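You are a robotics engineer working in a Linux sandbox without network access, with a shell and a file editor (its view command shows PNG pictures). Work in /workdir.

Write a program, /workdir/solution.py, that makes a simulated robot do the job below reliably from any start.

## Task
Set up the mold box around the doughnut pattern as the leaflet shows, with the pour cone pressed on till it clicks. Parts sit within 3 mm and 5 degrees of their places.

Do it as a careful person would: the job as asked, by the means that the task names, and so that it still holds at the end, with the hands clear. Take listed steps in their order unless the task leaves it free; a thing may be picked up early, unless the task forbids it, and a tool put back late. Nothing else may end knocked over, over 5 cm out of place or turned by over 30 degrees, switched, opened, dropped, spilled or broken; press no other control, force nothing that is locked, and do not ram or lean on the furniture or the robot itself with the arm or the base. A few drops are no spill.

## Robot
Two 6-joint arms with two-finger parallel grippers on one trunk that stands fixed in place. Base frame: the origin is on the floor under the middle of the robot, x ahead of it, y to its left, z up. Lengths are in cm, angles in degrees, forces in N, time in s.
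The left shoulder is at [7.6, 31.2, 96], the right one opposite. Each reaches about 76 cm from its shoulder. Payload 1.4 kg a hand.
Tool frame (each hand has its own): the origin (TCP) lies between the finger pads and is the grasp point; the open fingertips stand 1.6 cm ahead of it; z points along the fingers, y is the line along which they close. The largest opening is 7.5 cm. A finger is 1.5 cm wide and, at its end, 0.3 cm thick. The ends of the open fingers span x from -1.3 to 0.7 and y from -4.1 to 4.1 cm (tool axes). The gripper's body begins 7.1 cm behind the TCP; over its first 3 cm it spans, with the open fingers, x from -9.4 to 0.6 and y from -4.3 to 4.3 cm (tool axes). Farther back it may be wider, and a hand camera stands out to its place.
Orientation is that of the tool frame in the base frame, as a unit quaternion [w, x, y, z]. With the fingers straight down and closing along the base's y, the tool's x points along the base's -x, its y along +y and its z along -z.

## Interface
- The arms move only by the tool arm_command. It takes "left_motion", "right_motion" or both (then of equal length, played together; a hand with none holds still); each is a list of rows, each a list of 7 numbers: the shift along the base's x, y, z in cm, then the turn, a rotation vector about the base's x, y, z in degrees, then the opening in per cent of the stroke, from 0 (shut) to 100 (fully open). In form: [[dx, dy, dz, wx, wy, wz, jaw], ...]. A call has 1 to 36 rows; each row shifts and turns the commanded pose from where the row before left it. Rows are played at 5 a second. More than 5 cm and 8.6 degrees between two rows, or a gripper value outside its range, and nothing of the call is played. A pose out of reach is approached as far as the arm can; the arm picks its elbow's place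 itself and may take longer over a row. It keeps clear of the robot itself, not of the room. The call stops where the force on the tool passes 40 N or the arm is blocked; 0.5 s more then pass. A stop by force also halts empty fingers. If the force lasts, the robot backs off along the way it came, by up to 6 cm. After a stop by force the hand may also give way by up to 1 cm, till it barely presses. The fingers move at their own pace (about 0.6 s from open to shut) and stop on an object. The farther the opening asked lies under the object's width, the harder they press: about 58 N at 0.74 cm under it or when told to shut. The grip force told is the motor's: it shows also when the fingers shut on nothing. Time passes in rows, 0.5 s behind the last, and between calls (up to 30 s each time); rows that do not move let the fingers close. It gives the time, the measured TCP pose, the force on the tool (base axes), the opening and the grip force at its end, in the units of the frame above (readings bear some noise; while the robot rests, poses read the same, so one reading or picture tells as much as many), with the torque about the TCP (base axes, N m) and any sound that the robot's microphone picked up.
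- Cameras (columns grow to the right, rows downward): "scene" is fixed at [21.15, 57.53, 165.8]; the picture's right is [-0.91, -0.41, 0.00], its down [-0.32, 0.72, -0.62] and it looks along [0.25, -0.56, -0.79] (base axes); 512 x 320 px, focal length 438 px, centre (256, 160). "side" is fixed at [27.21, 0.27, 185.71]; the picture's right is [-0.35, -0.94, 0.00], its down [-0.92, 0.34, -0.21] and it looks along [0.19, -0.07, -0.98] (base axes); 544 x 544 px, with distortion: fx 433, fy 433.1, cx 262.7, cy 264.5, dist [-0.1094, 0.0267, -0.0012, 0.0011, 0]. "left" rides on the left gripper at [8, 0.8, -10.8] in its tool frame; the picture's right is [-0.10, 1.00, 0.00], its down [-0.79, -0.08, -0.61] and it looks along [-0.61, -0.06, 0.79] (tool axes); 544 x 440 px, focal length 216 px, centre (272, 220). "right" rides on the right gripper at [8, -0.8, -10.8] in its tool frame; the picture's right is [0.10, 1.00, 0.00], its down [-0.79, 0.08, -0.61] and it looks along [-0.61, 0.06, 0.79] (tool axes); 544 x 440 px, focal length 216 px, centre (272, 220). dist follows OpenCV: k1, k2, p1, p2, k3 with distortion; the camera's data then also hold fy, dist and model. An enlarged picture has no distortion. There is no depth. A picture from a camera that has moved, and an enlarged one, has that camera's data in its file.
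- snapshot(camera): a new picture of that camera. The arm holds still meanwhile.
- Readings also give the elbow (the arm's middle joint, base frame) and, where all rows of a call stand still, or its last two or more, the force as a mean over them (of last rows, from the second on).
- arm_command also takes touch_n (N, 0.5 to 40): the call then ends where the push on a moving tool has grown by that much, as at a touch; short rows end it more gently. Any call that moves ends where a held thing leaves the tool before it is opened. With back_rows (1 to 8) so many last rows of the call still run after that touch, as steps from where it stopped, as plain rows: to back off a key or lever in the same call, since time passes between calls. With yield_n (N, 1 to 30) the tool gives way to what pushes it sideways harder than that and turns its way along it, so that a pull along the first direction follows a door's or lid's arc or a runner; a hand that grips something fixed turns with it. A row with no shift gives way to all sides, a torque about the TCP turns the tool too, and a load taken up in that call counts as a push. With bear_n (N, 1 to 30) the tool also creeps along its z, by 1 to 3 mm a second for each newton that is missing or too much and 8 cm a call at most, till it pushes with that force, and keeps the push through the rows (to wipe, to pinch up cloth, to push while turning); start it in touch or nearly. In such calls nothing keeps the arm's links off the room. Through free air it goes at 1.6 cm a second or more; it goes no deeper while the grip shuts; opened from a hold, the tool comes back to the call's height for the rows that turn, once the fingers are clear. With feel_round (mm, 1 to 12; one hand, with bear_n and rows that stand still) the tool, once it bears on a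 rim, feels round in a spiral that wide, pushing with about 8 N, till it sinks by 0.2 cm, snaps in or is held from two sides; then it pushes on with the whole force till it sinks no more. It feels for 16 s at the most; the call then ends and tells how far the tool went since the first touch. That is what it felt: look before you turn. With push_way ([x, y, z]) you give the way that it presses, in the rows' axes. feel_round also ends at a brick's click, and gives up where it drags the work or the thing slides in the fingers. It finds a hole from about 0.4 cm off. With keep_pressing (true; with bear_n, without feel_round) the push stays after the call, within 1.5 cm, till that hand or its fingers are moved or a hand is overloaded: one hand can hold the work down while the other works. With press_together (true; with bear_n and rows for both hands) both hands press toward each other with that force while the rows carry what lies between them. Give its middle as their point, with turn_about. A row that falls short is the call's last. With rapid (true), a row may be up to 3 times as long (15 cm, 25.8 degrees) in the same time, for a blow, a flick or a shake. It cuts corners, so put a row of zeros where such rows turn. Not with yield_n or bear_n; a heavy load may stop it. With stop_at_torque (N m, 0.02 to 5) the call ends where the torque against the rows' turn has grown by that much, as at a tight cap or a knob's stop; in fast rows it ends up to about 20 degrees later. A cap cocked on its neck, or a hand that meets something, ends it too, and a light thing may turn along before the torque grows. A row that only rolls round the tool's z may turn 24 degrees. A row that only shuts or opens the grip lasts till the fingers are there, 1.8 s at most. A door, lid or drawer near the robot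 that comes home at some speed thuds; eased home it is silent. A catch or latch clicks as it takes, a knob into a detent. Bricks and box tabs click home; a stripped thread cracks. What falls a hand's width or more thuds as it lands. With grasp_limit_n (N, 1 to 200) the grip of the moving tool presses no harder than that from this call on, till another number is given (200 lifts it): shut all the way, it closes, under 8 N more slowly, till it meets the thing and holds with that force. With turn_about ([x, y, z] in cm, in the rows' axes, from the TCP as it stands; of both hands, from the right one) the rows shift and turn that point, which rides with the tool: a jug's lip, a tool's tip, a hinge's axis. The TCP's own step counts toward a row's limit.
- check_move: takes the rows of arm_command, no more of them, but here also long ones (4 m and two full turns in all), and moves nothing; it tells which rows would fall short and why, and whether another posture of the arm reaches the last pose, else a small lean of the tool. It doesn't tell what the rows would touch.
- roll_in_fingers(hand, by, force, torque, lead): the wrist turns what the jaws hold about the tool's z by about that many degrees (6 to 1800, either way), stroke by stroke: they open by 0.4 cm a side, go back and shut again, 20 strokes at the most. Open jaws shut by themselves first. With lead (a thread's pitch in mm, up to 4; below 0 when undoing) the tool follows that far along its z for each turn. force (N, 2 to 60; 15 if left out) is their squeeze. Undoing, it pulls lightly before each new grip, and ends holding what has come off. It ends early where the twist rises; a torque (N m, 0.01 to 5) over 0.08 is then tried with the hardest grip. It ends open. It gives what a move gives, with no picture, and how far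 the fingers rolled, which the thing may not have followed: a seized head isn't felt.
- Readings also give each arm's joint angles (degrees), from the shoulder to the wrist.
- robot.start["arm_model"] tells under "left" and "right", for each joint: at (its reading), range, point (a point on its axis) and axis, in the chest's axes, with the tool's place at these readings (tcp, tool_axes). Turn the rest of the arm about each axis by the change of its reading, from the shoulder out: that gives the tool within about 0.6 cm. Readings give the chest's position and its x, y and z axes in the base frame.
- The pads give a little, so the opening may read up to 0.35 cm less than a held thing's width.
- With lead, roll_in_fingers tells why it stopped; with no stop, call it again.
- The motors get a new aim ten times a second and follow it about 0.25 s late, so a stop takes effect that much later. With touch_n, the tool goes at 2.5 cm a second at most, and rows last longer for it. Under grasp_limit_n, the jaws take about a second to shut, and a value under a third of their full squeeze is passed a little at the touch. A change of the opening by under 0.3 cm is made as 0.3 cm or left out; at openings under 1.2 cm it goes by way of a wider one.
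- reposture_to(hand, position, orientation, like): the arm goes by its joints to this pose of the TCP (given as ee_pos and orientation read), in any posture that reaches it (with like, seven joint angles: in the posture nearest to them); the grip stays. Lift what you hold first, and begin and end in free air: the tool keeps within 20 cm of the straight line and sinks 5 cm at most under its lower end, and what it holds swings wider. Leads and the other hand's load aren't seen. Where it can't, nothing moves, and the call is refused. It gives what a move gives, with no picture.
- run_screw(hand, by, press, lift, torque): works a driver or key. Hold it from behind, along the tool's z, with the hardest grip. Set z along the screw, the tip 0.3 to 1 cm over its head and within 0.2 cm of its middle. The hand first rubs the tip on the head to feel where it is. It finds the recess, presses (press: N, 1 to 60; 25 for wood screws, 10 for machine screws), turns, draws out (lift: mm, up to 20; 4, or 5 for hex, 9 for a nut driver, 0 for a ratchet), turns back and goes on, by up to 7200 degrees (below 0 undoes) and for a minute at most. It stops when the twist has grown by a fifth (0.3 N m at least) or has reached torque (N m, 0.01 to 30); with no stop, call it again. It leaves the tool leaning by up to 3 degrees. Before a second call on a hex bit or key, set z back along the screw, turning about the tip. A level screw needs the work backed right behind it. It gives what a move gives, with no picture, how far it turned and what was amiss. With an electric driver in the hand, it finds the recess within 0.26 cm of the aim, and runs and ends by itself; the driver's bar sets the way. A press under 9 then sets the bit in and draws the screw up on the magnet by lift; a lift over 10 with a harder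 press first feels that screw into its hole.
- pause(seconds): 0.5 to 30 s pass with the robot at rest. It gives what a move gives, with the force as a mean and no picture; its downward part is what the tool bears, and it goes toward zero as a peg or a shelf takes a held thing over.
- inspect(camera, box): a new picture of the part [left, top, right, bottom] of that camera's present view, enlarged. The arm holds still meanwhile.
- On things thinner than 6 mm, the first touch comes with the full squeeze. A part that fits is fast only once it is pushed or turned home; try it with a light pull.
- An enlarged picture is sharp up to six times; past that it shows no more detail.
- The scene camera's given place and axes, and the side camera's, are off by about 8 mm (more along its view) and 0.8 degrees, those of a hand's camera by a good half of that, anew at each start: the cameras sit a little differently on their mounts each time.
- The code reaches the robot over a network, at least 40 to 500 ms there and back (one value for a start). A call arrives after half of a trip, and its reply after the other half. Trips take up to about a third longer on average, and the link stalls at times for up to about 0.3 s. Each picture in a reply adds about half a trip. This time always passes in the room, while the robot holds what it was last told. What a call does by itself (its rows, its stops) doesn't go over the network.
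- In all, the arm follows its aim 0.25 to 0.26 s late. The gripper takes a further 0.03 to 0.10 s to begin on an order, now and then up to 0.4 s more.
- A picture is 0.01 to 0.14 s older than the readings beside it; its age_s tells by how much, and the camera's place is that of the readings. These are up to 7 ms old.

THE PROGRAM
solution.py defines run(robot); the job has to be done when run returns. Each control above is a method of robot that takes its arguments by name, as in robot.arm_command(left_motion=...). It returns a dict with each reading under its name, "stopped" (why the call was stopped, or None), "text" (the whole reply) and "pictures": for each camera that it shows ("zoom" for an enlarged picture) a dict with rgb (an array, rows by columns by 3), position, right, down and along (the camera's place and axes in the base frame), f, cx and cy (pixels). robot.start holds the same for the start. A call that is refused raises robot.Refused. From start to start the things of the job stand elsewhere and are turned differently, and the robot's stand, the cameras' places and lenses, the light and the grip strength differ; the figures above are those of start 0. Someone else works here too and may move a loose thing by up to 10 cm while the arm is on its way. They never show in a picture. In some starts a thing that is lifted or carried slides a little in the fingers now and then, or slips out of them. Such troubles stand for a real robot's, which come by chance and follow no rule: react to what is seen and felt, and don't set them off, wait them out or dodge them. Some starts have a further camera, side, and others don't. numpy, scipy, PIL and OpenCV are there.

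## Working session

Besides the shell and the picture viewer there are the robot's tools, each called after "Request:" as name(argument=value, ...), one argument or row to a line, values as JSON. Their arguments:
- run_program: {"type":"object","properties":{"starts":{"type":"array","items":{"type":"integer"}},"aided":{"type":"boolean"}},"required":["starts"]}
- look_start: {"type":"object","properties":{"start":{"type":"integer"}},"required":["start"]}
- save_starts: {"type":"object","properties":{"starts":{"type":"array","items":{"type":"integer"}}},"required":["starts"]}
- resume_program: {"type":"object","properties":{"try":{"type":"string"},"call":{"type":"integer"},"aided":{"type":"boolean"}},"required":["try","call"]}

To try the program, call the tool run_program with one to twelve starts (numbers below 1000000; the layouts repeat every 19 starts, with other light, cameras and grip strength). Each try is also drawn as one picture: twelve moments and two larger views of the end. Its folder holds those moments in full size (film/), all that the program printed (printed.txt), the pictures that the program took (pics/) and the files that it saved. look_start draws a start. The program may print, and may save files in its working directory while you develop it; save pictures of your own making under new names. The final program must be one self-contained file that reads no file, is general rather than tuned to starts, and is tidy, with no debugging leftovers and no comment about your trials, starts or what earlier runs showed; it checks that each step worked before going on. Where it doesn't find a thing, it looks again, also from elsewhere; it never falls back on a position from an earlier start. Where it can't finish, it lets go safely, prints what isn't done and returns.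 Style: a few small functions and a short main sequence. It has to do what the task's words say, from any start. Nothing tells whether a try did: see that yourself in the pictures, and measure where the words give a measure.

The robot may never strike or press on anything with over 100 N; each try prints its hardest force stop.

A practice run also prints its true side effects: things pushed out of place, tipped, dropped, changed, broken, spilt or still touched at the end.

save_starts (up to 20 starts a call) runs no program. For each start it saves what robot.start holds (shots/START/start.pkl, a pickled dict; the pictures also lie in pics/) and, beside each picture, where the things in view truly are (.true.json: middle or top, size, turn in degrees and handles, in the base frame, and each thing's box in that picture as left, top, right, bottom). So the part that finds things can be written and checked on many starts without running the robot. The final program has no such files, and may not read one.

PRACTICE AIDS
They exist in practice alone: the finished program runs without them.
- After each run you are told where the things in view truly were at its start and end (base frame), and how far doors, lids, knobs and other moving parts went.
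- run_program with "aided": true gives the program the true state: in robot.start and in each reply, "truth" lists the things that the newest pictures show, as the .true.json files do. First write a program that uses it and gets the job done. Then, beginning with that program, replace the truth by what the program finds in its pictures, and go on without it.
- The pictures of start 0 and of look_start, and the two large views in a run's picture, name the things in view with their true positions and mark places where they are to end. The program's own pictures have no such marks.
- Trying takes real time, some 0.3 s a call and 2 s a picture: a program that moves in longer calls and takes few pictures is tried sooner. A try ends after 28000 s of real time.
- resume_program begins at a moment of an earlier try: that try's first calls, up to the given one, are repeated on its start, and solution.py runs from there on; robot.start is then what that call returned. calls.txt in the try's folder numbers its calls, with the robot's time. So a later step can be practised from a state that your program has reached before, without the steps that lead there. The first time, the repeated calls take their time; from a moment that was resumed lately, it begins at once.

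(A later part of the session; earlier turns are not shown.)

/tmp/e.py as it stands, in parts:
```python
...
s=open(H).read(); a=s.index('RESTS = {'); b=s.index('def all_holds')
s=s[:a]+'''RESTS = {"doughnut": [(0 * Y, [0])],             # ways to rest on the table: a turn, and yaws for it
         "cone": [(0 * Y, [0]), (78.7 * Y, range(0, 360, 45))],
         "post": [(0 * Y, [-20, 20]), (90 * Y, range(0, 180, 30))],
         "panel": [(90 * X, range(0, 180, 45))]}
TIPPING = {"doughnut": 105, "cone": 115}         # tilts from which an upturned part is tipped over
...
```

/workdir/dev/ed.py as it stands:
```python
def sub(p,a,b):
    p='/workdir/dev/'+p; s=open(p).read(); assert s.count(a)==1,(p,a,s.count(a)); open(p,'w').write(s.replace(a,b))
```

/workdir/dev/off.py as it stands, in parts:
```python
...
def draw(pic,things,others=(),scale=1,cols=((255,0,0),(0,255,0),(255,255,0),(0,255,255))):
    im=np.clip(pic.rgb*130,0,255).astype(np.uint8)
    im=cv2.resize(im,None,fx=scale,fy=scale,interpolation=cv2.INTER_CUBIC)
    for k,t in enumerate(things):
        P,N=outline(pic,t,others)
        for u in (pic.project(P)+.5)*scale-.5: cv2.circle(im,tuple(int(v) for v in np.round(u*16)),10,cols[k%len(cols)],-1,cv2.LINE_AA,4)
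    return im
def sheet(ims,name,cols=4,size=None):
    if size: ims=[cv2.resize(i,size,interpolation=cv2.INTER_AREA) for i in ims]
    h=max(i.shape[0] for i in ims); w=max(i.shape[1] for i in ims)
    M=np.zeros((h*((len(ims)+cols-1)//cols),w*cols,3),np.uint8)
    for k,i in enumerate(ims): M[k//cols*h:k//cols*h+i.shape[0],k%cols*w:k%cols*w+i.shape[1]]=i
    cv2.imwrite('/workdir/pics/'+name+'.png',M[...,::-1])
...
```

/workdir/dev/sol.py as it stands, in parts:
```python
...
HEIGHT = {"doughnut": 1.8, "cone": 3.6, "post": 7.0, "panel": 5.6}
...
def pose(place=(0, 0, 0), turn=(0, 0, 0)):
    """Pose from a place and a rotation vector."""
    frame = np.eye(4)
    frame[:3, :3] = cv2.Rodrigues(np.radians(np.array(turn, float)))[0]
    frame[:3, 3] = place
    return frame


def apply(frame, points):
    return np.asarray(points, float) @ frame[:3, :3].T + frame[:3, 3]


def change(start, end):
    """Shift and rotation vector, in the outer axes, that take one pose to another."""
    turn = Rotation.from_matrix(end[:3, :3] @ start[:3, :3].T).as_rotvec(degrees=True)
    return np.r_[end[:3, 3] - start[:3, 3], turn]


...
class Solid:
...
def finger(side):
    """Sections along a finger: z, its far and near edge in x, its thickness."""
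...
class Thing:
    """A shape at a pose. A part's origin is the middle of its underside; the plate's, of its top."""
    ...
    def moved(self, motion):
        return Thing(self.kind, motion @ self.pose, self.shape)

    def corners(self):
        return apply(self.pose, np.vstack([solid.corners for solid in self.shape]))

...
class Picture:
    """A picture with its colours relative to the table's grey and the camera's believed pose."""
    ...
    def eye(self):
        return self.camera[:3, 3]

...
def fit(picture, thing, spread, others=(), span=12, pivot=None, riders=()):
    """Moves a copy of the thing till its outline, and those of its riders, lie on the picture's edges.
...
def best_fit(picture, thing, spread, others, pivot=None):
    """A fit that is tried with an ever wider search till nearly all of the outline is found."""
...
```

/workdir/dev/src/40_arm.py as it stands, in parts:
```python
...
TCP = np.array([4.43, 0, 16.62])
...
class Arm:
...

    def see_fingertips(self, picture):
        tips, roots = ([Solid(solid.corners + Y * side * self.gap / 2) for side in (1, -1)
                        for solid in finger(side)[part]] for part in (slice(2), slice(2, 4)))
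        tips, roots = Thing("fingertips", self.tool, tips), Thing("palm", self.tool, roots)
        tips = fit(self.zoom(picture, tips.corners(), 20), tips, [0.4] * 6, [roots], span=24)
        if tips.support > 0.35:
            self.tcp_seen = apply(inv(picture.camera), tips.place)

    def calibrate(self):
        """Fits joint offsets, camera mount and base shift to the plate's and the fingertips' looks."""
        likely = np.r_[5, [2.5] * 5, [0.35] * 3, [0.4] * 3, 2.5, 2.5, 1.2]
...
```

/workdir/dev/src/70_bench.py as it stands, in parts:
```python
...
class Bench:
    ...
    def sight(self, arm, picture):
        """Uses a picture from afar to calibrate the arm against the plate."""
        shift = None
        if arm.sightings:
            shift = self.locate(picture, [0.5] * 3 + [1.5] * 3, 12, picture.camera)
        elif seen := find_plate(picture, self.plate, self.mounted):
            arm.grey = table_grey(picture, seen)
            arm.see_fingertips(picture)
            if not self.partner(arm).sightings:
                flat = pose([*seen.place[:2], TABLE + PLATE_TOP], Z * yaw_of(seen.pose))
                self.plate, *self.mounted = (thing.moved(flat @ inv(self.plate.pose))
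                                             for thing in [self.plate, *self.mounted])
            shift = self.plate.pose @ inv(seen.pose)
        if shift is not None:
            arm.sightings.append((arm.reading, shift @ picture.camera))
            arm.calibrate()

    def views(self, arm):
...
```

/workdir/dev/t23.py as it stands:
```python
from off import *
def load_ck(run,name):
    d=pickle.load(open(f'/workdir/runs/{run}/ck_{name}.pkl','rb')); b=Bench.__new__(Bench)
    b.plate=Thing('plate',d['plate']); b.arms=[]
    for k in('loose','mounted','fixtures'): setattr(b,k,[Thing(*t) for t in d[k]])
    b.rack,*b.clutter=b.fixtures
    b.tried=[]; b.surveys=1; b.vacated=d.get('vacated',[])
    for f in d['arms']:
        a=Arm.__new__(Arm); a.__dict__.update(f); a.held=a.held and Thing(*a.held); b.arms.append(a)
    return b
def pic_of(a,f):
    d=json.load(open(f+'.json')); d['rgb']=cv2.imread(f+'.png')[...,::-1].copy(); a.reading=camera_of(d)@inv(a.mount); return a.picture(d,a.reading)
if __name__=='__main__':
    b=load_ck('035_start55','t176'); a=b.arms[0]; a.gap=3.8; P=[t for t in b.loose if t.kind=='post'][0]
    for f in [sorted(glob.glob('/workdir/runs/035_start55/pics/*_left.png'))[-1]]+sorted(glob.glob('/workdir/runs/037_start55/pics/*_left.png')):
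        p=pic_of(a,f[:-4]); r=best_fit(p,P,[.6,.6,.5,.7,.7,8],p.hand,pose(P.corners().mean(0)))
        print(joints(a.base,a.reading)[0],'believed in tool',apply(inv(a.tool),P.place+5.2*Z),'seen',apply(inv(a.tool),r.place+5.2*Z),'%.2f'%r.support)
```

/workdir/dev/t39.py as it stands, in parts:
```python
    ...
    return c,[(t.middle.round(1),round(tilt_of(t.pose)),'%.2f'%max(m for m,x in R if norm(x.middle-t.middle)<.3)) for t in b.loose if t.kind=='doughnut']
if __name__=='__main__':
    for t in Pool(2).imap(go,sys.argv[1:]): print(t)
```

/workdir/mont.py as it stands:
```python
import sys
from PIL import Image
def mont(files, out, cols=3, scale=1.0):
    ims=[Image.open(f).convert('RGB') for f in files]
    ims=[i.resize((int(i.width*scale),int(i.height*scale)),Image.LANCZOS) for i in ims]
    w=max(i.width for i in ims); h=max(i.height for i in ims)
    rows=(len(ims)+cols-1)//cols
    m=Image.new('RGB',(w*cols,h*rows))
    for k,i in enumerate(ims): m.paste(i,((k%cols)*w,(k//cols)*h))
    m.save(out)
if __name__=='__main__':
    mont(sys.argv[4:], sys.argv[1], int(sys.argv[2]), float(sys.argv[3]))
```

```bash
cd /workdir/runs/062_start116/fits; python3 /workdir/mont.py /workdir/pics/a.png 4 0.7 077_panel.jpg 079_panel.jpg 080_plate.jpg 081_panel.jpg 082_plate.jpg 083_plate.jpg 084_panel.jpg 085_panel.jpg 086_panel.jpg 087_panel.jpg 088_panel.jpg 091_panel.jpg; python3 - <<'E'
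import pickle,sys
sys.path.insert(0,'/workdir/dev'); from sol import *
E
```

```text
(no output)
```

View /workdir/pics/a.png

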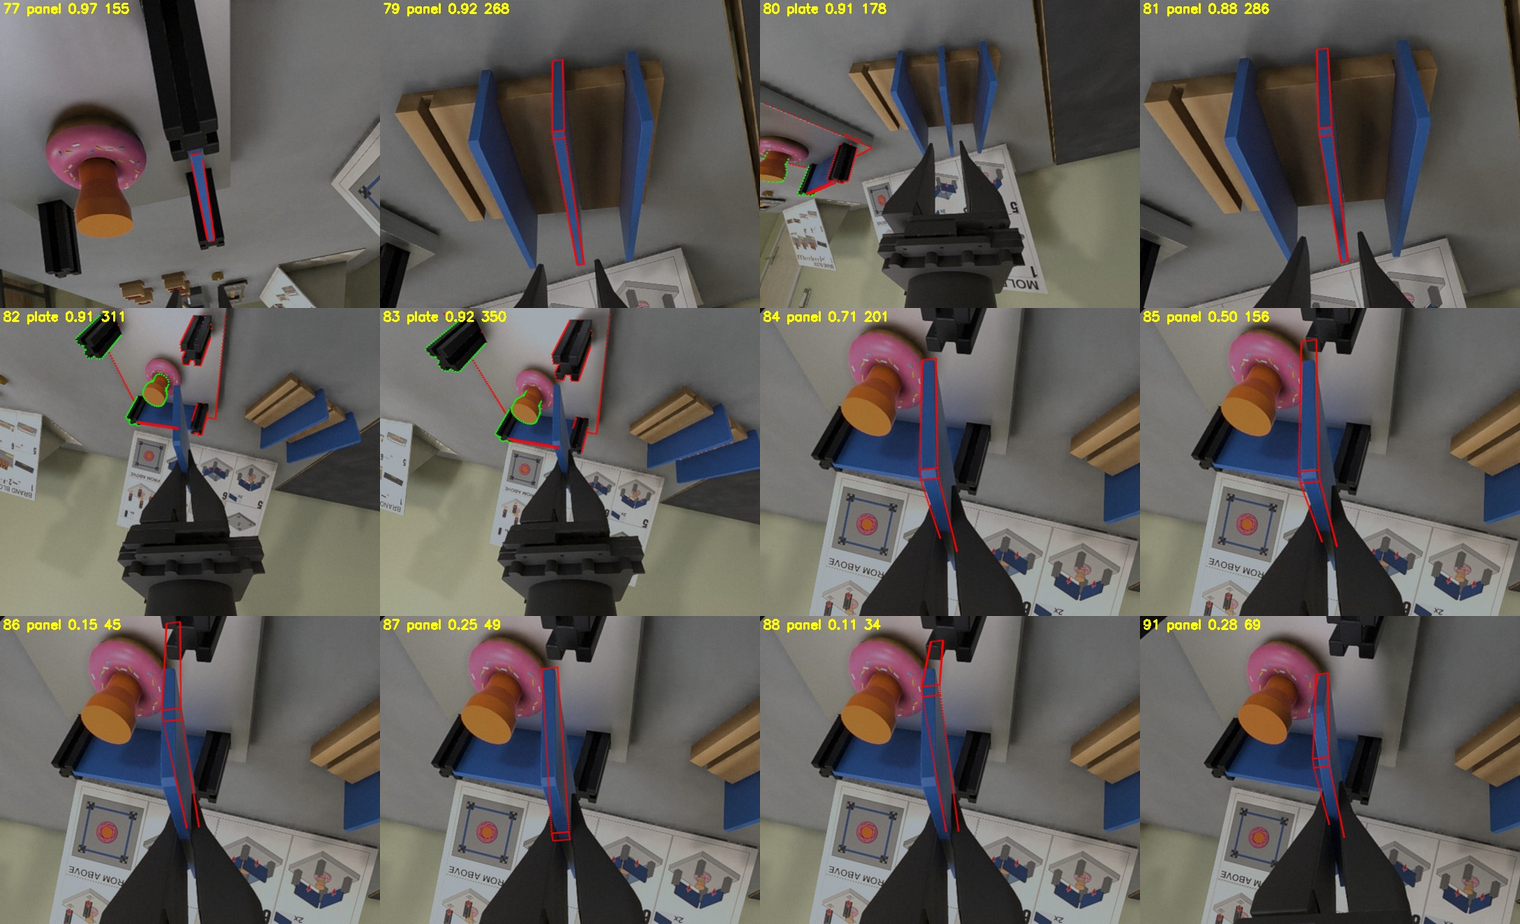

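```bash
cd /workdir/dev; cat > t46.py <<'E'
from off import *
import sys
def load(f):
    data,cam,ratio,(kind,P),spread,others,pivot=pickle.load(open(f,'rb'))
    O=[Thing(k,p) for k,p in others]
    return Picture(data,cam,ratio,O),Thing(kind,P),O,pivot
if __name__=='__main__':
    ims=[]
    for f in sys.argv[1:]:
        p,t,O,tool=load('/workdir/runs/'+f+'.pkl'); R=[]
        for sw in range(-40,41,8):
            for dx in(-1.5,0,1.5):
                g=t.moved(tool@pose([dx,0,0],Y*sw)@inv(tool))
                r=fit(p,g,[.7,.15,.7,2,5,2],O,30,tool); R.append((r.support,r.count,change(np.eye(4),inv(tool)@r.pose@inv(t.pose)@tool),r))
        R.sort(key=lambda r:-r[0])
        print(f,'held',change(np.eye(4),inv(tool)@t.pose))
        for r in R[:4]: print('  %.2f %d'%r[:2],r[2])
        ims+=[draw(p,[t],O),draw(p,[R[0][3]],O)]
    sheet(ims,'a',3)
E
OMP_NUM_THREADS=1 python3 t46.py 062_start116/fits/084_panel 062_start116/fits/091_panel 062_start116/fits/075_panel
```

```text
062_start116/fits/084_panel held [   1.33   -0.      3.56   -0.   -155.53    0.  ]
  0.89 219 [ 0.02 -0.36 -0.37 -1.1  -1.02 -1.08]
  0.89 223 [ 0.08 -0.32 -0.67 -0.89 -2.12 -1.19]
  0.76 182 [-0.4  -0.31 -0.58 -0.61 -6.35 -2.53]
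  0.75 187 [-0.2  -0.29 -0.72 -0.75 -5.17 -2.24]
062_start116/fits/091_panel held [   1.28   -0.3     2.34   -1.48 -159.94   -0.2 ]
  0.78 91 [ -1.06  -0.05   0.04  -0.72 -32.3   -0.55]
  0.76 87 [ -1.4   -0.05  -0.08  -0.7  -38.02  -1.26]
  0.76 182 [ -0.42  -0.08   0.32  -0.55 -21.19   0.95]
  0.75 182 [ -0.43  -0.07   0.32  -0.58 -20.47   0.77]
062_start116/fits/075_panel held [   1.05   -0.4     4.42   -1.05 -135.92   -0.44]
  0.80 150 [ 0.06 -0.    0.19 -0.3   8.41  0.22]
  0.78 144 [ 0.22  0.    0.22 -0.59 14.09  0.7 ]
  0.72 151 [ 0.01  0.   -0.03  0.16  2.28 -0.13]
  0.71 153 [-0.04 -0.   -0.07  0.59 -5.61 -0.6 ]
```

View /workdir/pics/a.png

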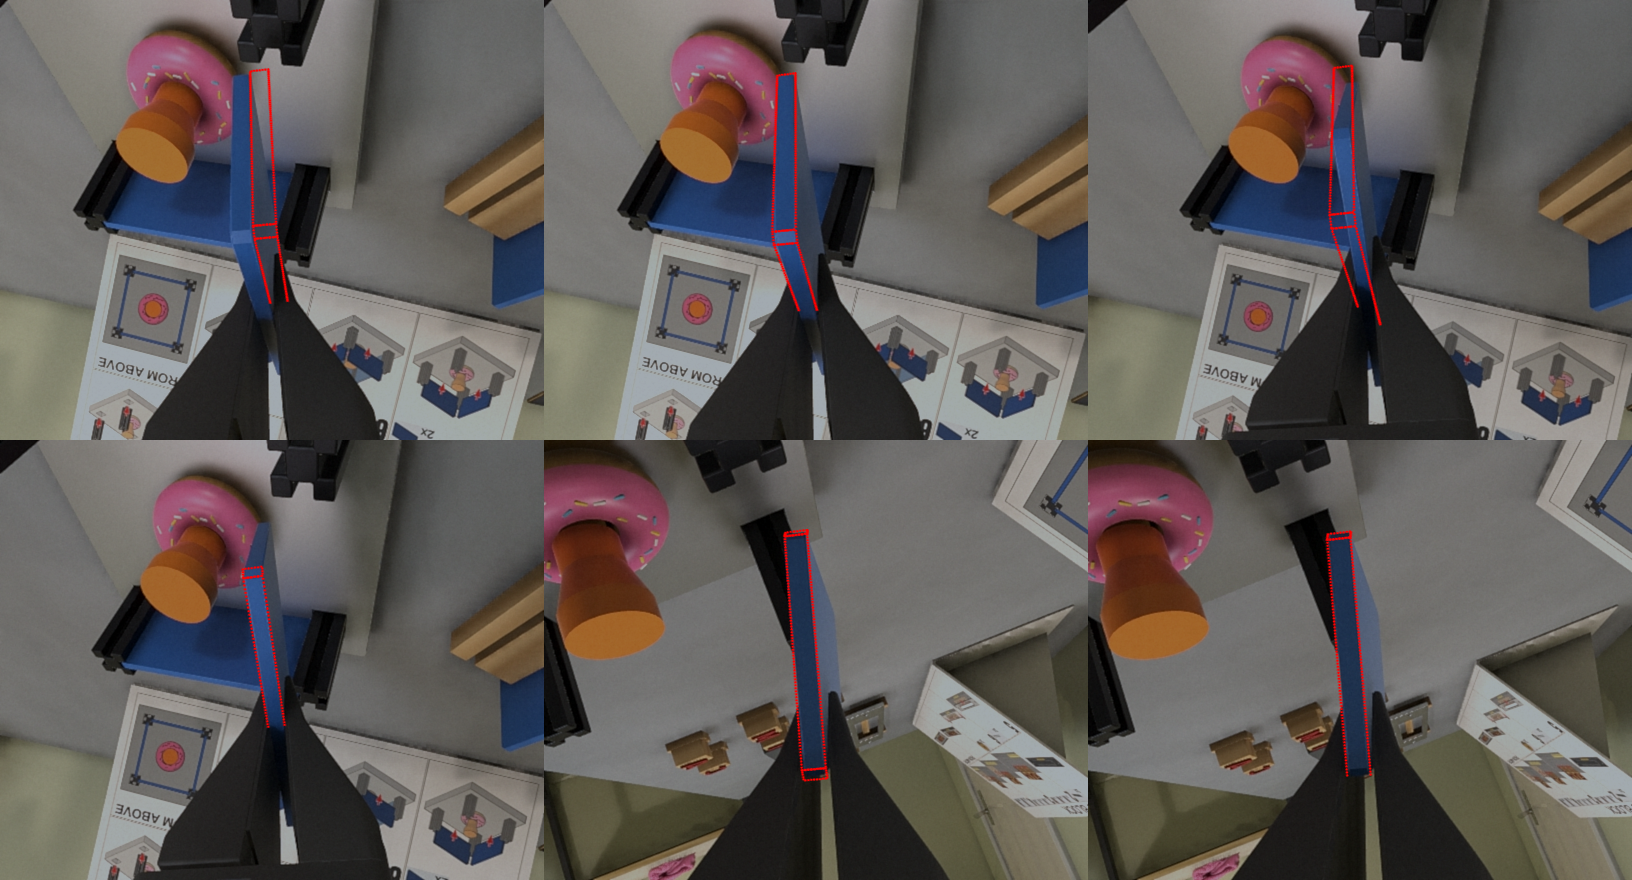

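```bash
cd /workdir/dev; cat > t47.py <<'E'
from off import *
import sys
for d in sorted(sum([glob.glob('/workdir/runs/'+a+'*') for a in sys.argv[1:]],[])):
    cks=sorted(glob.glob(d+'/ck_[0-9]*.pkl'),key=lambda f:int(f.split('_')[-1][:-4]))
    if not cks: continue
    c=pickle.load(open(cks[0],'rb')); out=[]
    for a in c['arms']:
        nominal=inv(a['mount'])[:3,3]
        out.append('None' if a['tcp_seen'] is None else str((a['mount'][:3,:3]@(a['tcp_seen']-nominal)).round(2)))
    ys=[]
    for f in sorted(glob.glob(d+'/fits/*_p[ao]*.pkl')):
        data,cam,ratio,(kind,P),spread,others,pivot=pickle.load(open(f,'rb'))
        if spread[1]==0.05 and kind in('panel','post'): ys.append(apply(inv(pivot)@P,Z*HEIGHT[kind]*.75)[1])
    print(d[-8:],out,'held y %.2f %.2f'%(min(ys),max(ys)) if ys else '')
E
python3 t47.py 061 062
```

```text
start100 ['[-0.17 -0.11  0.39]', '[ 0.56  0.04 -0.7 ]'] held y -0.01 0.00
start101 ['[-0.29  0.17 -0.27]', '[0.19 0.62 0.14]'] held y -0.00 0.04
start102 ['None', '[-0.36  0.25 -0.12]'] held y -0.02 0.00
start103 ['[ 0.31  0.23 -0.15]', '[-0.41  0.1  -0.56]'] held y -0.00 0.01
start104 ['[-0.02 -0.16 -0.3 ]', '[-0.5   0.08  0.68]'] held y -0.02 0.00
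_start93 ['[-0.2   0.1  -0.31]', '[-0.51  0.29  0.  ]'] held y -0.00 0.02
_start94 ['[-0.13 -0.21 -0.44]', '[-0.5   0.34 -0.44]'] held y -0.00 0.00
_start95 ['[ 0.37  0.16 -0.44]', '[-0.19  0.17  0.33]'] held y -0.00 0.04
_start96 ['[-0.48 -0.15 -0.07]', '[ 0.41  0.19 -0.18]'] held y -0.00 0.03
_start97 ['[ 0.28  0.04 -0.31]', '[ 0.14 -0.12 -0.1 ]'] held y -0.00 0.03
_start98 ['[-0.34 -0.08  0.2 ]', '[ 0.04  0.17 -0.96]'] held y -0.01 0.00
_start99 ['[-0.22  0.36 -0.44]', '[ 0.2   0.36 -0.24]'] held y -0.04 0.00
start105 ['[-0.86 -0.14  0.38]', '[ 0.21  0.37 -0.52]'] held y -0.00 0.00
start106 ['[ 0.   -0.75 -0.11]', '[ 0.53  0.07 -0.45]'] held y -0.00 0.00
start107 ['[-0.71 -0.37  0.57]', '[ 0.24  0.28 -0.5 ]'] held y -0.00 0.00
start108 ['[ 0.32 -0.31 -0.36]', '[-0.41 -0.16 -0.22]'] held y -0.00 0.00
start109 ['[ 0.3   0.41 -0.74]', '[-0.34  0.55  0.2 ]'] held y -0.00 0.00
start110 ['[ 0.31  0.53 -0.41]', '[-0.16 -0.01  0.15]'] held y -0.00 0.00
start111 ['[ 0.37 -0.38 -0.23]', '[0.5  0.17 0.02]'] held y -0.01 0.00
start112 ['[-0.24 -0.16  0.48]', '[0.26 0.34 0.43]'] held y -0.00 0.01
start113 ['[ 0.26 -0.27 -0.03]', '[ 0.34 -0.34 -0.58]'] held y -0.00 0.00
start114 ['[-0.65 -0.09 -0.11]', '[-0.62 -0.13  0.6 ]'] held y -0.00 0.00
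start115 ['None', '[-0.19 -0.22  0.01]'] held y -0.03 0.00
start116 ['None', '[-0.25 -0.12  0.19]'] held y -0.35 1.40
```

```bash
cd /workdir/dev; cat t22.py; cat > t48.py <<'E'
from t23 import *
import sys
ims=[]
def tips_of(a):
    tips, roots = ([Solid(solid.corners + Y * side * a.gap / 2) for side in (1, -1) for solid in finger(side)[part]] for part in (slice(2), slice(2, 4)))
    return Thing("fingertips", a.tool, tips), Thing("palm", a.tool, roots)
for d in sorted(sum([glob.glob('/workdir/runs/'+a+'*') for a in sys.argv[1:]],[])):
    run=d.split('/')[-1]
    ck=sorted([f.split('_')[-1][:-4] for f in glob.glob(d+'/ck_[0-9]*.pkl')],key=int)[0]
    b=load_ck(run,ck); F=sorted(glob.glob(d+'/pics/*.png'),key=lambda f:int(f.split('/')[-1].split('_')[0])); F=[f for f in F if '/000_' not in f]
    Z0=[i for i,f in enumerate(F) if 'zoom' in f][:2]; out=[]
    for i in Z0:
        a=b.arms['right' in F[i-1].split('/')[-1]]; seen=a.tcp_seen; a.errors=np.zeros(15); a.trim=np.eye(4); a.gap=7.5
        p=pic_of(a,F[i-1][:-4]); j=json.load(open(F[i][:-4]+'.json')); j['rgb']=cv2.imread(F[i])[...,::-1].copy(); z=Picture(j,p.camera,a.grey,p.hand)
        t,r=tips_of(a); s=fit(z,t,[.4]*6,[r],span=24); out.append('%.2f'%s.support)
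        if s.support<.5: ims.append(draw(z,[t,s],[r]))
    print(run,out)
sheet(ims,'a',3)
E
OMP_NUM_THREADS=1 python3 t48.py 061 062 | tr '\n' ' '
```

```text
from off import *
import sys,re
from multiprocessing import Pool
_c=sol.confirm; LOG=[]
def confirm(g,*a):
    r=_c(g,*a); LOG.append((g.kind,r[0],r[1]))
    if os.environ.get('V'): print('   ',g.kind,g.middle.round(1),round(tilt_of(g.pose)),'%.2f'%r[0],r[1].middle.round(1),round(yaw_of(r[1].pose)))
    return r
sol.confirm=confirm
def go(run):
    t0=time.time(); LOG.clear(); b=replay(run); b.survey(); n=int(run.split('start')[1])%19
    P,L,rack,_=world(n); s=''; M=P@inv(b.plate.pose)
    for t in L:
        c=[x.moved(M) for x in b.loose if x.kind==t.kind]
        d=min((x.place[:2]-t.place[:2] for x in c),key=norm) if c else np.array([99,99])
        s+=' %s%.1f'%(t.kind[:2],norm(d))
    m=''
    for k in('panels','doughnut','cone','post'):
        T=[rack.place] if k=='panels' else [t.middle for t in L if t.kind==k]
        g=[(min(norm(x.moved(M).middle[:2]-t[:2]) for t in T),v) for kk,v,x in LOG if kk==k]
        m+=' %s %.2f/%.2f'%(k[:3],min(max([v for kk,v,x in LOG if kk==k and norm(x.moved(M).middle[:2]-t[:2])<1.5],default=0) for t in T),max([v for d,v in g if d>3],default=0))
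    return f'{run} {len(b.loose)} {[len(a.sightings) for a in b.arms]}{s} |{m} %.0fs'%(time.time()-t0)
if __name__=='__main__':
    for t in (Pool(2).imap if len(sys.argv)>2 else map)(go,sys.argv[1:]): print(t)
061_start100 ['0.45', '0.60'] 061_start101 ['0.62', '0.57'] 061_start102 ['0.30', '0.59'] 061_start103 ['0.59', '0.68'] 061_start104 ['0.63', '0.45'] 061_start93 ['0.62', '0.62'] 061_start94 ['0.64', '0.62'] 061_start95 ['0.60', '0.63'] 061_start96 ['0.60', '0.58'] 061_start97 ['0.55', '0.60'] 061_start98 ['0.66', '0.65'] 061_start99 ['0.60', '0.48'] 062_start105 ['0.58', '0.54'] 062_start106 ['0.55', '0.54'] 062_start107 ['0.53', '0.60'] 062_start108 ['0.58', '0.69'] 062_start109 ['0.61', '0.68'] 062_start110 ['0.59', '0.68'] 062_start111 ['0.40', '0.53'] 062_start112 ['0.62', '0.56'] 062_start113 ['0.56', '0.51'] 062_start114 ['0.61', '0.62'] 062_start115 ['0.31', '0.64'] 062_start116 ['0.54', '0.66'] 
```

View /workdir/pics/a.png

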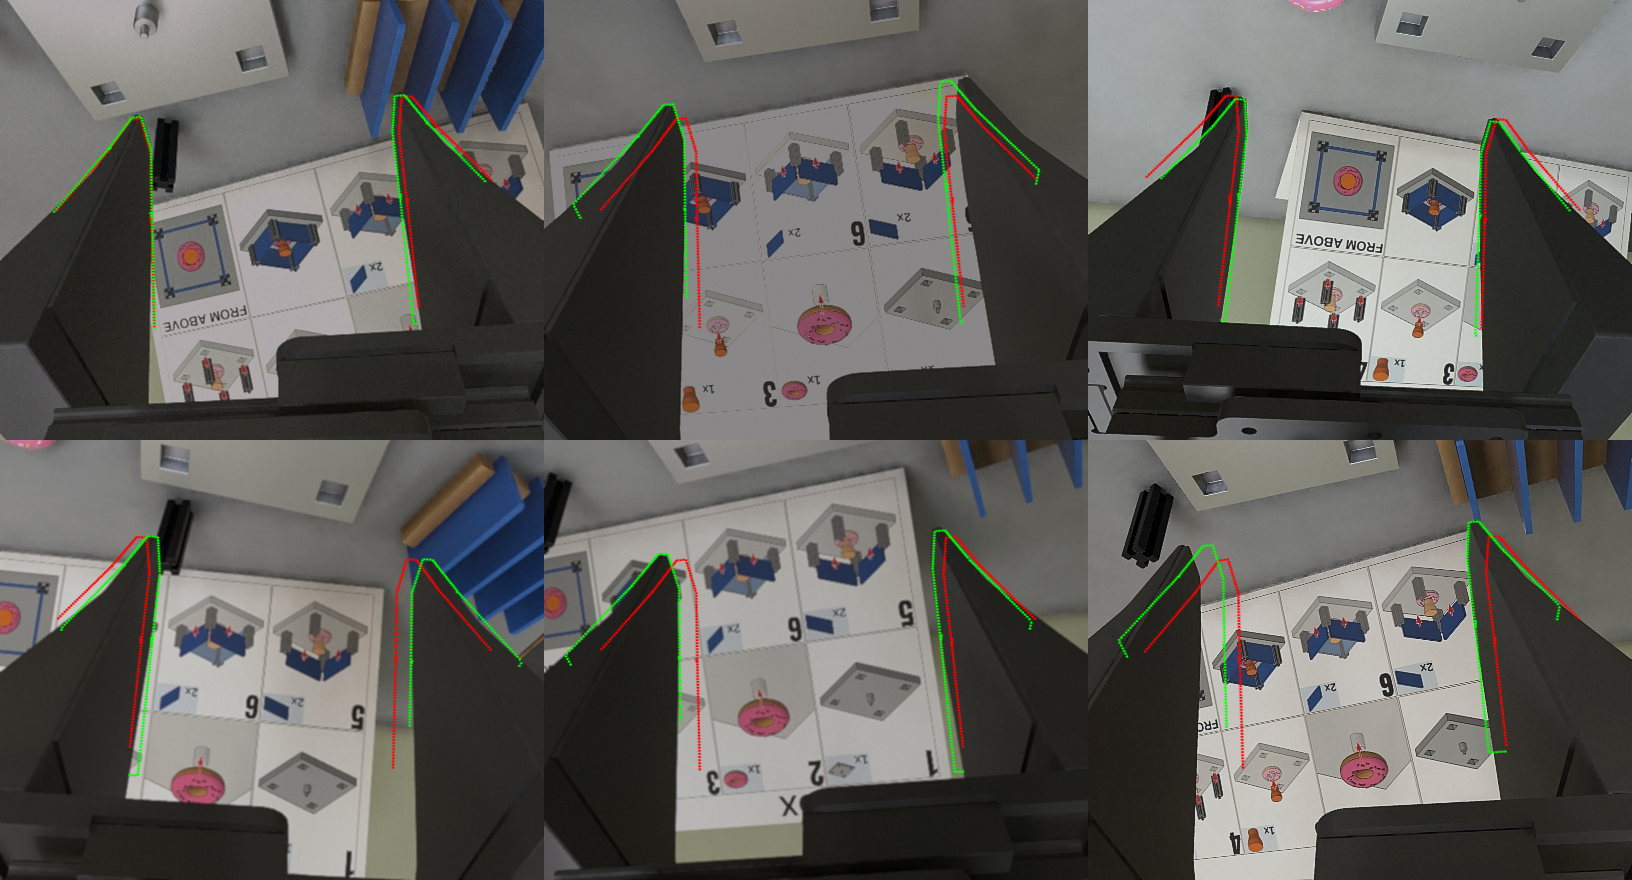

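```bash
cd /workdir/dev; cat > t48.py <<'E'
from t23 import *
import sys
from multiprocessing import Pool
def tips_of(a):
    tips, roots = ([Solid(solid.corners + Y * side * a.gap / 2) for side in (1, -1) for solid in finger(side)[part]] for part in (slice(2), slice(2, 4)))
    return Thing("fingertips", a.tool, tips), Thing("palm", a.tool, roots)
def go(d):
    run=d.split('/')[-1]; ims=[]
    ck=sorted([f.split('_')[-1][:-4] for f in glob.glob(d+'/ck_[0-9]*.pkl')],key=int)[0]
    b=load_ck(run,ck); F=sorted(glob.glob(d+'/pics/*.png'),key=lambda f:int(f.split('/')[-1].split('_')[0])); F=[f for f in F if '/000_' not in f]
    Z0=[i for i,f in enumerate(F) if 'zoom' in f][:2]; out=[]
    for i in Z0:
        a=b.arms['right' in F[i-1].split('/')[-1]]; seen=a.tcp_seen; a.errors=np.zeros(15); a.trim=np.eye(4); a.gap=7.5
        p=pic_of(a,F[i-1][:-4]); j=json.load(open(F[i][:-4]+'.json')); j['rgb']=cv2.imread(F[i])[...,::-1].copy(); z=Picture(j,p.camera,a.grey,p.hand)
        t,r=tips_of(a); s0=fit(z,t,[.4]*6,[r],span=24)
        s1=best_fit(z,t,[.6]*3+[.4]*3,[r]); s=fit(z,s1,[.3]*6,[r.moved(s1.pose@inv(t.pose))],span=8)
        o=lambda s:'%.2f %s'%(s.support,apply(inv(t.pose),s.place).round(2))
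        out.append(f'{run[-3:]} {o(s0)} | {o(s1)} | {o(s)} {change(np.eye(4),inv(t.pose)@s.pose)[3:].round(1)} sw {s.swell:.1f}')
        if s0.support<.46 or norm(s.place-s0.place)>.25: ims.append(draw(z,[s0,s],[r]))
    return out,ims
R=Pool(2).map(go,sorted(sum([glob.glob('/workdir/runs/'+a+'*') for a in sys.argv[1:]],[])))
for o,_ in R: print('\n'.join(o))
sheet(sum([r[1] for r in R],[])[:9],'a',3)
E
OMP_NUM_THREADS=1 python3 t48.py 061 062
```

```text
100 0.45 [-0.17 -0.11  0.39] | 0.47 [-0.18 -0.11  0.46] | 0.52 [-0.19 -0.11  0.53] [-0.1  0.   0.1] sw -0.4
100 0.60 [ 0.56  0.04 -0.7 ] | 0.61 [ 0.56  0.04 -0.75] | 0.67 [ 0.56  0.04 -0.76] [ 0.1  0.  -0.2] sw -1.0
101 0.62 [-0.29  0.17 -0.27] | 0.60 [-0.28  0.17 -0.23] | 0.64 [-0.29  0.17 -0.24] [ 0.1  0.  -0.1] sw -1.0
101 0.57 [0.19 0.62 0.14] | 0.57 [0.19 0.62 0.1 ] | 0.66 [0.18 0.62 0.16] [-0.1  0.   0. ] sw -0.2
102 0.30 [ 0.53 -0.21 -0.07] | 0.52 [ 0.96  0.09 -0.78] | 0.58 [ 0.97  0.09 -0.82] [ 0.1  0.  -0.1] sw -0.5
102 0.59 [-0.37  0.25 -0.12] | 0.60 [-0.36  0.25 -0.1 ] | 0.62 [-0.36  0.25 -0.1 ] [ 0.  0. -0.] sw -0.5
103 0.59 [ 0.31  0.23 -0.15] | 0.58 [ 0.31  0.23 -0.13] | 0.67 [ 0.31  0.23 -0.17] [-0.1  0.   0.1] sw -0.7
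103 0.68 [-0.41  0.1  -0.56] | 0.73 [-0.41  0.09 -0.64] | 0.68 [-0.41  0.08 -0.68] [-0.1 -0.   0.1] sw -0.3
104 0.63 [-0.02 -0.16 -0.3 ] | 0.63 [-0.02 -0.16 -0.31] | 0.60 [-0.02 -0.16 -0.31] [ 0.1 -0.  -0.1] sw -0.6
104 0.45 [-0.5   0.08  0.68] | 0.52 [-0.51  0.08  0.84] | 0.59 [-0.52  0.09  0.88] [ 0.1  0.  -0. ] sw -0.3
t93 0.62 [-0.19  0.1  -0.35] | 0.63 [-0.19  0.1  -0.37] | 0.63 [-0.19  0.1  -0.38] [-0.   0.   0.1] sw -0.4
t93 0.62 [-0.5   0.29 -0.01] | 0.67 [-0.51  0.29 -0.01] | 0.67 [-0.51  0.29  0.  ] [-0.3  0.   0.2] sw -0.2
t94 0.64 [-0.13 -0.21 -0.44] | 0.65 [-0.13 -0.21 -0.48] | 0.65 [-0.13 -0.21 -0.5 ] [-0.   0.   0.1] sw -0.5
t94 0.62 [-0.5   0.34 -0.44] | 0.61 [-0.5   0.34 -0.47] | 0.64 [-0.5   0.34 -0.48] [-0.  0.  0.] sw -0.7
t95 0.60 [ 0.37  0.16 -0.44] | 0.57 [ 0.37  0.16 -0.35] | 0.67 [ 0.37  0.16 -0.45] [-0.1  0.   0.1] sw -0.8
t95 0.63 [-0.19  0.17  0.33] | 0.63 [-0.19  0.17  0.37] | 0.69 [-0.19  0.17  0.4 ] [-0.1  0.   0. ] sw -0.5
t96 0.60 [-0.48 -0.15 -0.07] | 0.60 [-0.48 -0.15 -0.07] | 0.66 [-0.48 -0.15 -0.06] [-0.1  0.   0.1] sw -0.5
t96 0.58 [ 0.41  0.19 -0.18] | 0.57 [ 0.4   0.19 -0.14] | 0.68 [ 0.41  0.18 -0.2 ] [-0.  0. -0.] sw -0.7
t97 0.55 [ 0.29  0.04 -0.32] | 0.53 [ 0.29  0.04 -0.24] | 0.63 [ 0.29  0.04 -0.36] [-0.1 -0.   0.1] sw -0.7
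t97 0.60 [ 0.15 -0.13 -0.13] | 0.58 [ 0.15 -0.12 -0.1 ] | 0.61 [ 0.16 -0.12 -0.12] [-0.1  0.   0.1] sw -0.4
t98 0.66 [-0.34 -0.08  0.2 ] | 0.67 [-0.33 -0.08  0.17] | 0.69 [-0.34 -0.08  0.21] [-0.  0.  0.] sw -0.5
t98 0.65 [ 0.04  0.17 -0.96] | 0.68 [ 0.05  0.17 -1.02] | 0.64 [ 0.06  0.17 -1.05] [ 0.2  0.  -0.2] sw -1.1
t99 0.60 [-0.22  0.36 -0.44] | 0.59 [-0.22  0.35 -0.33] | 0.54 [-0.22  0.36 -0.48] [ 0.1  0.  -0.1] sw -0.4
t99 0.48 [ 0.2   0.36 -0.24] | 0.47 [ 0.19  0.36 -0.2 ] | 0.55 [ 0.19  0.36 -0.28] [-0.1  0.   0. ] sw -0.7
105 0.58 [-0.86 -0.14  0.38] | 0.60 [-0.87 -0.14  0.45] | 0.65 [-0.87 -0.14  0.48] [-0.  0.  0.] sw -0.4
105 0.54 [ 0.21  0.37 -0.52] | 0.54 [ 0.22  0.36 -0.59] | 0.58 [ 0.22  0.35 -0.63] [-0.2 -0.   0.1] sw -0.2
106 0.55 [ 0.   -0.75 -0.11] | 0.56 [ 0.   -0.75 -0.1 ] | 0.60 [ 0.   -0.75 -0.08] [-0.   0.   0.1] sw -0.7
106 0.54 [ 0.53  0.07 -0.45] | 0.52 [ 0.52  0.07 -0.37] | 0.61 [ 0.53  0.07 -0.47] [-0.  0.  0.] sw -0.8
107 0.53 [-0.7  -0.37  0.55] | 0.59 [-0.71 -0.37  0.65] | 0.65 [-0.72 -0.37  0.71] [-0.  0. -0.] sw -0.3
107 0.60 [ 0.25  0.27 -0.51] | 0.59 [ 0.24  0.28 -0.43] | 0.69 [ 0.25  0.27 -0.56] [ 0.  0. -0.] sw -0.7
108 0.58 [ 0.32 -0.31 -0.36] | 0.56 [ 0.3  -0.31 -0.32] | 0.65 [ 0.31 -0.3  -0.46] [ 0.1  0.  -0.1] sw -0.7
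108 0.69 [-0.41 -0.16 -0.22] | 0.70 [-0.41 -0.16 -0.24] | 0.64 [-0.4  -0.16 -0.22] [-0.  0.  0.] sw -0.5
109 0.61 [ 0.32  0.41 -0.74] | 0.60 [ 0.32  0.41 -0.78] | 0.67 [ 0.31  0.41 -0.82] [ 0.1 -0.  -0. ] sw -0.8
109 0.68 [-0.34  0.55  0.2 ] | 0.63 [-0.33  0.55  0.13] | 0.69 [-0.34  0.55  0.22] [ 0.  -0.  -0.1] sw -0.5
110 0.59 [ 0.3   0.53 -0.39] | 0.60 [ 0.3   0.53 -0.41] | 0.68 [ 0.3   0.53 -0.43] [-0.  0. -0.] sw -0.7
110 0.68 [-0.17 -0.01  0.17] | 0.68 [-0.16 -0.01  0.15] | 0.68 [-0.17 -0.01  0.14] [ 0.  0. -0.] sw -0.3
111 0.40 [ 0.38 -0.38 -0.24] | 0.42 [ 0.36 -0.39 -0.18] | 0.44 [ 0.39 -0.37 -0.26] [0. 0. 0.] sw -0.6
111 0.53 [0.51 0.17 0.  ] | 0.54 [ 0.5   0.17 -0.01] | 0.65 [ 0.51  0.17 -0.02] [-0.1  0.   0. ] sw -0.4
112 0.62 [-0.24 -0.16  0.48] | 0.62 [-0.23 -0.16  0.47] | 0.66 [-0.25 -0.16  0.42] [0. 0. 0.] sw -0.6
112 0.56 [0.26 0.34 0.43] | 0.56 [0.26 0.34 0.48] | 0.70 [0.25 0.35 0.52] [ 0.  0. -0.] sw -0.7
113 0.56 [ 0.26 -0.27 -0.03] | 0.57 [ 0.25 -0.27 -0.04] | 0.64 [ 0.26 -0.27 -0.02] [ 0.1  0.  -0.1] sw -0.5
113 0.51 [ 0.34 -0.34 -0.58] | 0.50 [ 0.32 -0.33 -0.42] | 0.58 [ 0.35 -0.34 -0.62] [-0.1  0.   0.1] sw -0.8
114 0.61 [-0.66 -0.09 -0.03] | 0.63 [-0.66 -0.09 -0.1 ] | 0.66 [-0.66 -0.09 -0.08] [-0.  0. -0.] sw -0.4
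114 0.62 [-0.63 -0.12  0.64] | 0.63 [-0.64 -0.13  0.72] | 0.71 [-0.64 -0.13  0.76] [ 0.1 -0.  -0. ] sw -0.6
115 0.31 [ 0.28 -0.49  0.44] | 0.57 [ 0.93 -0.73 -0.59] | 0.67 [ 0.93 -0.73 -0.61] [-0.   0.1  0.1] sw -0.6
115 0.64 [-0.19 -0.22  0.01] | 0.63 [-0.19 -0.22 -0.02] | 0.66 [-0.19 -0.22  0.04] [-0.1  0.   0.1] sw -0.6
116 0.54 [-0.95 -0.52  0.38] | 0.53 [-0.96 -0.52  0.41] | 0.60 [-0.97 -0.53  0.43] [-0.  0.  0.] sw -0.3
116 0.66 [-0.24 -0.12  0.18] | 0.67 [-0.24 -0.12  0.19] | 0.64 [-0.24 -0.12  0.21] [ 0.1  0.  -0.1] sw -0.6
```

View /workdir/pics/a.png

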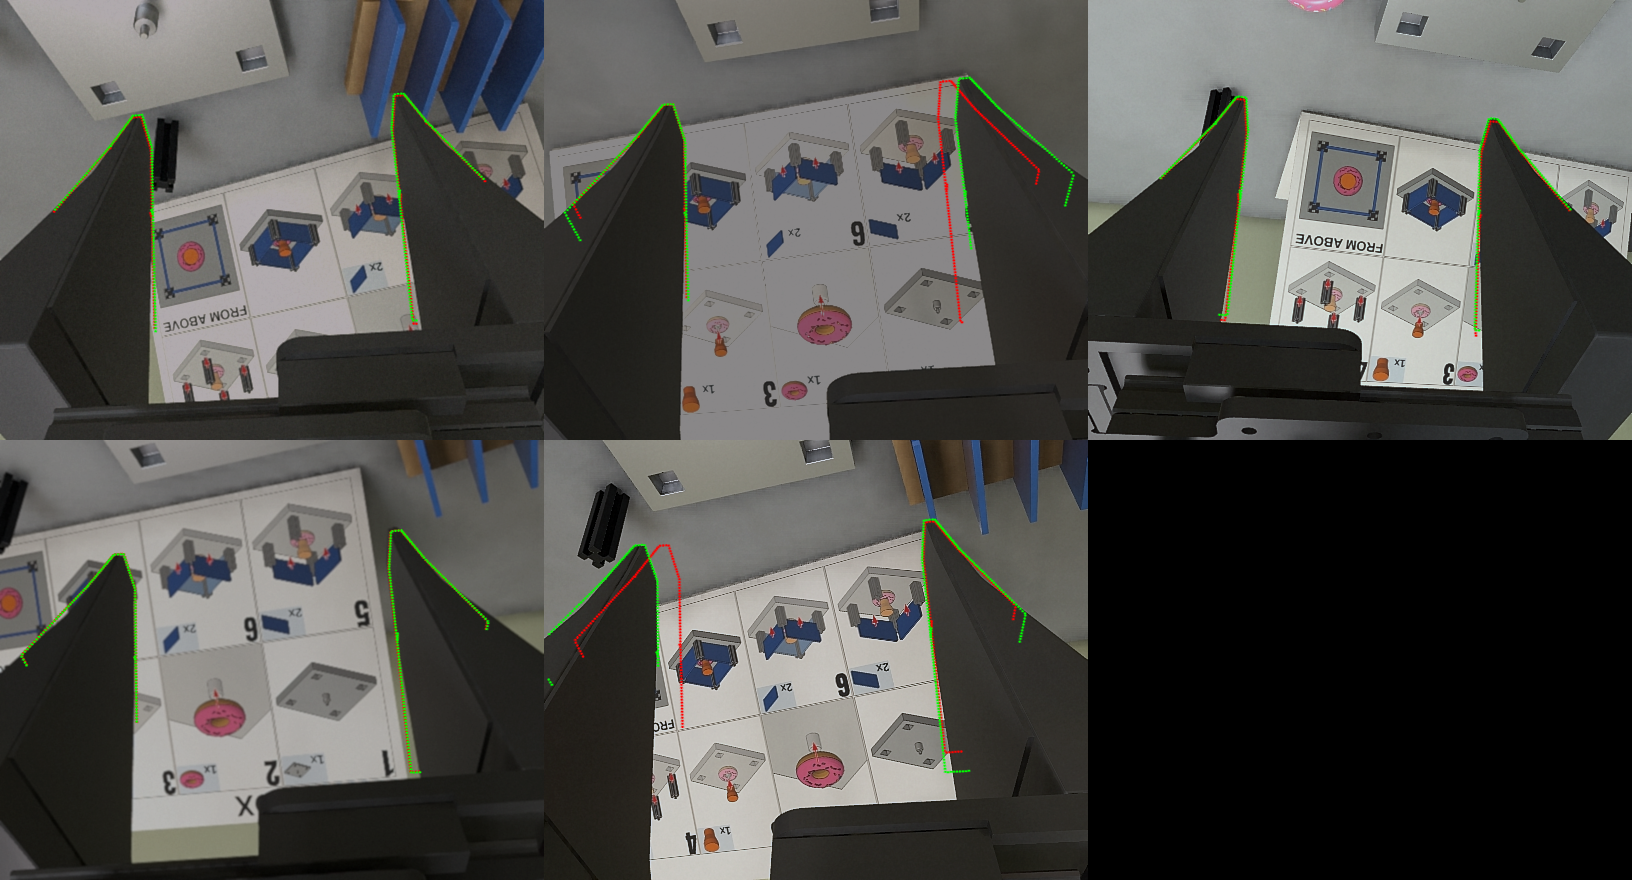

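```bash
cd /workdir/dev; python3 - <<'E'
from ed import sub
sub('src/40_arm.py','''    def see_fingertips(self, picture):
        tips, roots = ([Solid(solid.corners + Y * side * self.gap / 2) for side in (1, -1)
                        for solid in finger(side)[part]] for part in (slice(2), slice(2, 4)))
        tips, roots = Thing("fingertips", self.tool, tips), Thing("palm", self.tool, roots)
        tips = fit(self.zoom(picture, tips.corners(), 20), tips, [0.4] * 6, [roots], span=24)
        if tips.support > 0.35:
''','''    def see_fingertips(self, picture):
        """Measures where the TCP lies before the camera, which is not quite where it is said to be."""
        tips, roots = ([Solid(solid.corners + Y * side * self.gap / 2) for side in (1, -1)
                        for solid in finger(side)[part]] for part in (slice(2), slice(2, 4)))
        tips = Thing("fingertips", self.tool, tips)
        zoom = self.zoom(picture, tips.corners(), 25)
        tips = best_fit(zoom, tips, [0.6] * 3 + [0.4] * 3, [Thing("palm", tips.pose, roots)])
        tips = fit(zoom, tips, [0.3] * 6, [Thing("palm", tips.pose, roots)], span=8)
        if tips.support > 0.45:
''')
sub('src/70_bench.py','''            arm.see_fingertips(picture)
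            if not self.partner''','''            if not self.partner''')
sub('src/70_bench.py','''        if shift is not None:
            arm.sightings.append(''','''        if shift is not None:
            if arm.tcp_seen is None:
                arm.see_fingertips(picture)
            arm.sightings.append(''')
E
grep -v "align take_aim 0.12 \[" ../runs/062_start112/log.txt | sed -n '/#12[0-9] post/,/#[0-9]* panel/p' | cut -c1-160
```

```text
(no output)
```

```bash
cd /workdir/dev; grep -v "align take_aim 0.12 \[" ../runs/062_start112/log.txt | sed -n '14,85p' | cut -c1-160
```

```text
  entered [-0.15  0.    0.36] True
  letgo z 77.35
#139 post r0.4 t50 a0 h31>0 [ 39. -20.]>[58.  1.]
  seen (array([0.17, 0.14, 0.09]), '0.70')
  seen (array([-0.19, -0.02,  0.18]), '0.75')
TROUBLE 151 the post slipped out of the fingers
  merits []
survey 8 2 []
#234 post l0.5 t50 a0 h-54>0 [ 39. -20.]>[58.  1.]
    align sighting 0.3 False
  seen (array([ 0.08, -0.16,  0.32]), '0.72')
    align sighting 0.3 False
  seen (array([-0.13, -0.07,  0.07]), '0.80')
    align set_in 0.3 [-0.2  0.2  0.4  0.3  0.3 -0.1]
  entered [-0.05  0.38  0.24] True
  letgo z 74.81
    align sighting 0.3 False
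    align sighting 0.9 False
  seated None
TROUBLE 264 the post was not seen in its seat
  merits []
survey 7 2 []
#345 post r1.6 t40 a0 h64>0 [ 42. -14.]>[58.  1.]
  seen (array([0.17, 0.27, 0.07]), '0.82')
  seen (array([ 0.05,  0.07, -0.05]), '0.92')
    align set_in 0.3 [-0.3 -0.3 -0.3 -0.   0.2  0.4]
  entered [ 1.38 -0.26  2.39] False
  entered [ 1.56 -0.09  2.43] False
  entered [ 1.52 -0.19  2.43] False
  entered [ 1.37 -0.21  2.39] False
  entered [ 1.56 -0.12  2.35] False
  entered [ 1.28 -0.06  2.1 ] False
  entered [ 1.48 -0.05  2.2 ] False
  entered [ 1.26 -0.18  2.14] False
  entered [ 1.42 -0.38  2.23] False
TROUBLE 467 the post did not go in
  letgo z 77.65
  merits []
survey 8 2 [('post', array([58.7, -8.7, 75. ]), 90), ('post', array([58.2,  0.6, 79.6]), 178)]
#551 post r1.6 t60 a0 h89>90 [58.  1.]>[58.  1.]
  seen (array([-0.07,  0.22, -1.29]), '0.87')
    align sighting 0.3 False
  seen (array([-0.01, -0.16, -1.26]), '0.85')
    align set_in 0.3 False
    align set_in 0.9 [ 0.  -0.2 -1.1  0.1 -0.3 -0.5]
  entered [-0.01  0.22  0.36] True
  letgo z 74.79
  seated (array([-0.02,  0.01,  0.12]), '0.93')
#583 post l2.8 t45 a0 h35>0 [62. 19.]>[58. 13.]
    align sighting 0.3 False
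  seen (array([ 0.33, -0.21,  0.08]), '0.92')
  seen (array([-0.23,  0.23,  0.12]), '0.93')
    align set_in 0.3 [ 0.2 -0.1  0.1 -0.1 -0.3  0.1]
  entered [0.07 0.32 0.4 ] True
  letgo z 74.80
  seated (array([-0.  ,  0.04, -0.03]), '0.95')
#614 post r4.4 t50 a-0 h29>25 [66.  4.]>[ 50. -14.] RELAY
  seen (array([ 0.16, -0.07,  0.03]), '0.78')
  seen (array([ 0.04,  0.05, -0.01]), '0.94')
  letgo z 74.15
#644 post l0.5 t50 a0 h-20>0 [ 50. -14.]>[46.  1.]
  seen (array([0.6 , 0.33, 0.27]), '0.90')
  seen (array([-0.07, -0.03,  0.17]), '0.89')
    align set_in 0.3 [ 0.1 -0.2  0.2 -0.2 -0.1 -0.3]
  entered [0.06 0.2  0.65] True
  letgo z 74.84
  seated (array([0.03, 0.04, 0.04]), '0.86')
#676 post r4.4 t135 a-1 h12>-70 [55. -9.]>[ 39. -20.] RELAY
  seen (array([-0.12,  0.14, -0.01]), '0.69')
  seen (array([-0.02, -0.01,  0.02]), '0.67')
  letgo z 81.21
#705 post l0.3 t50 a0 h-70>0 [ 39. -20.]>[46. 13.]
```

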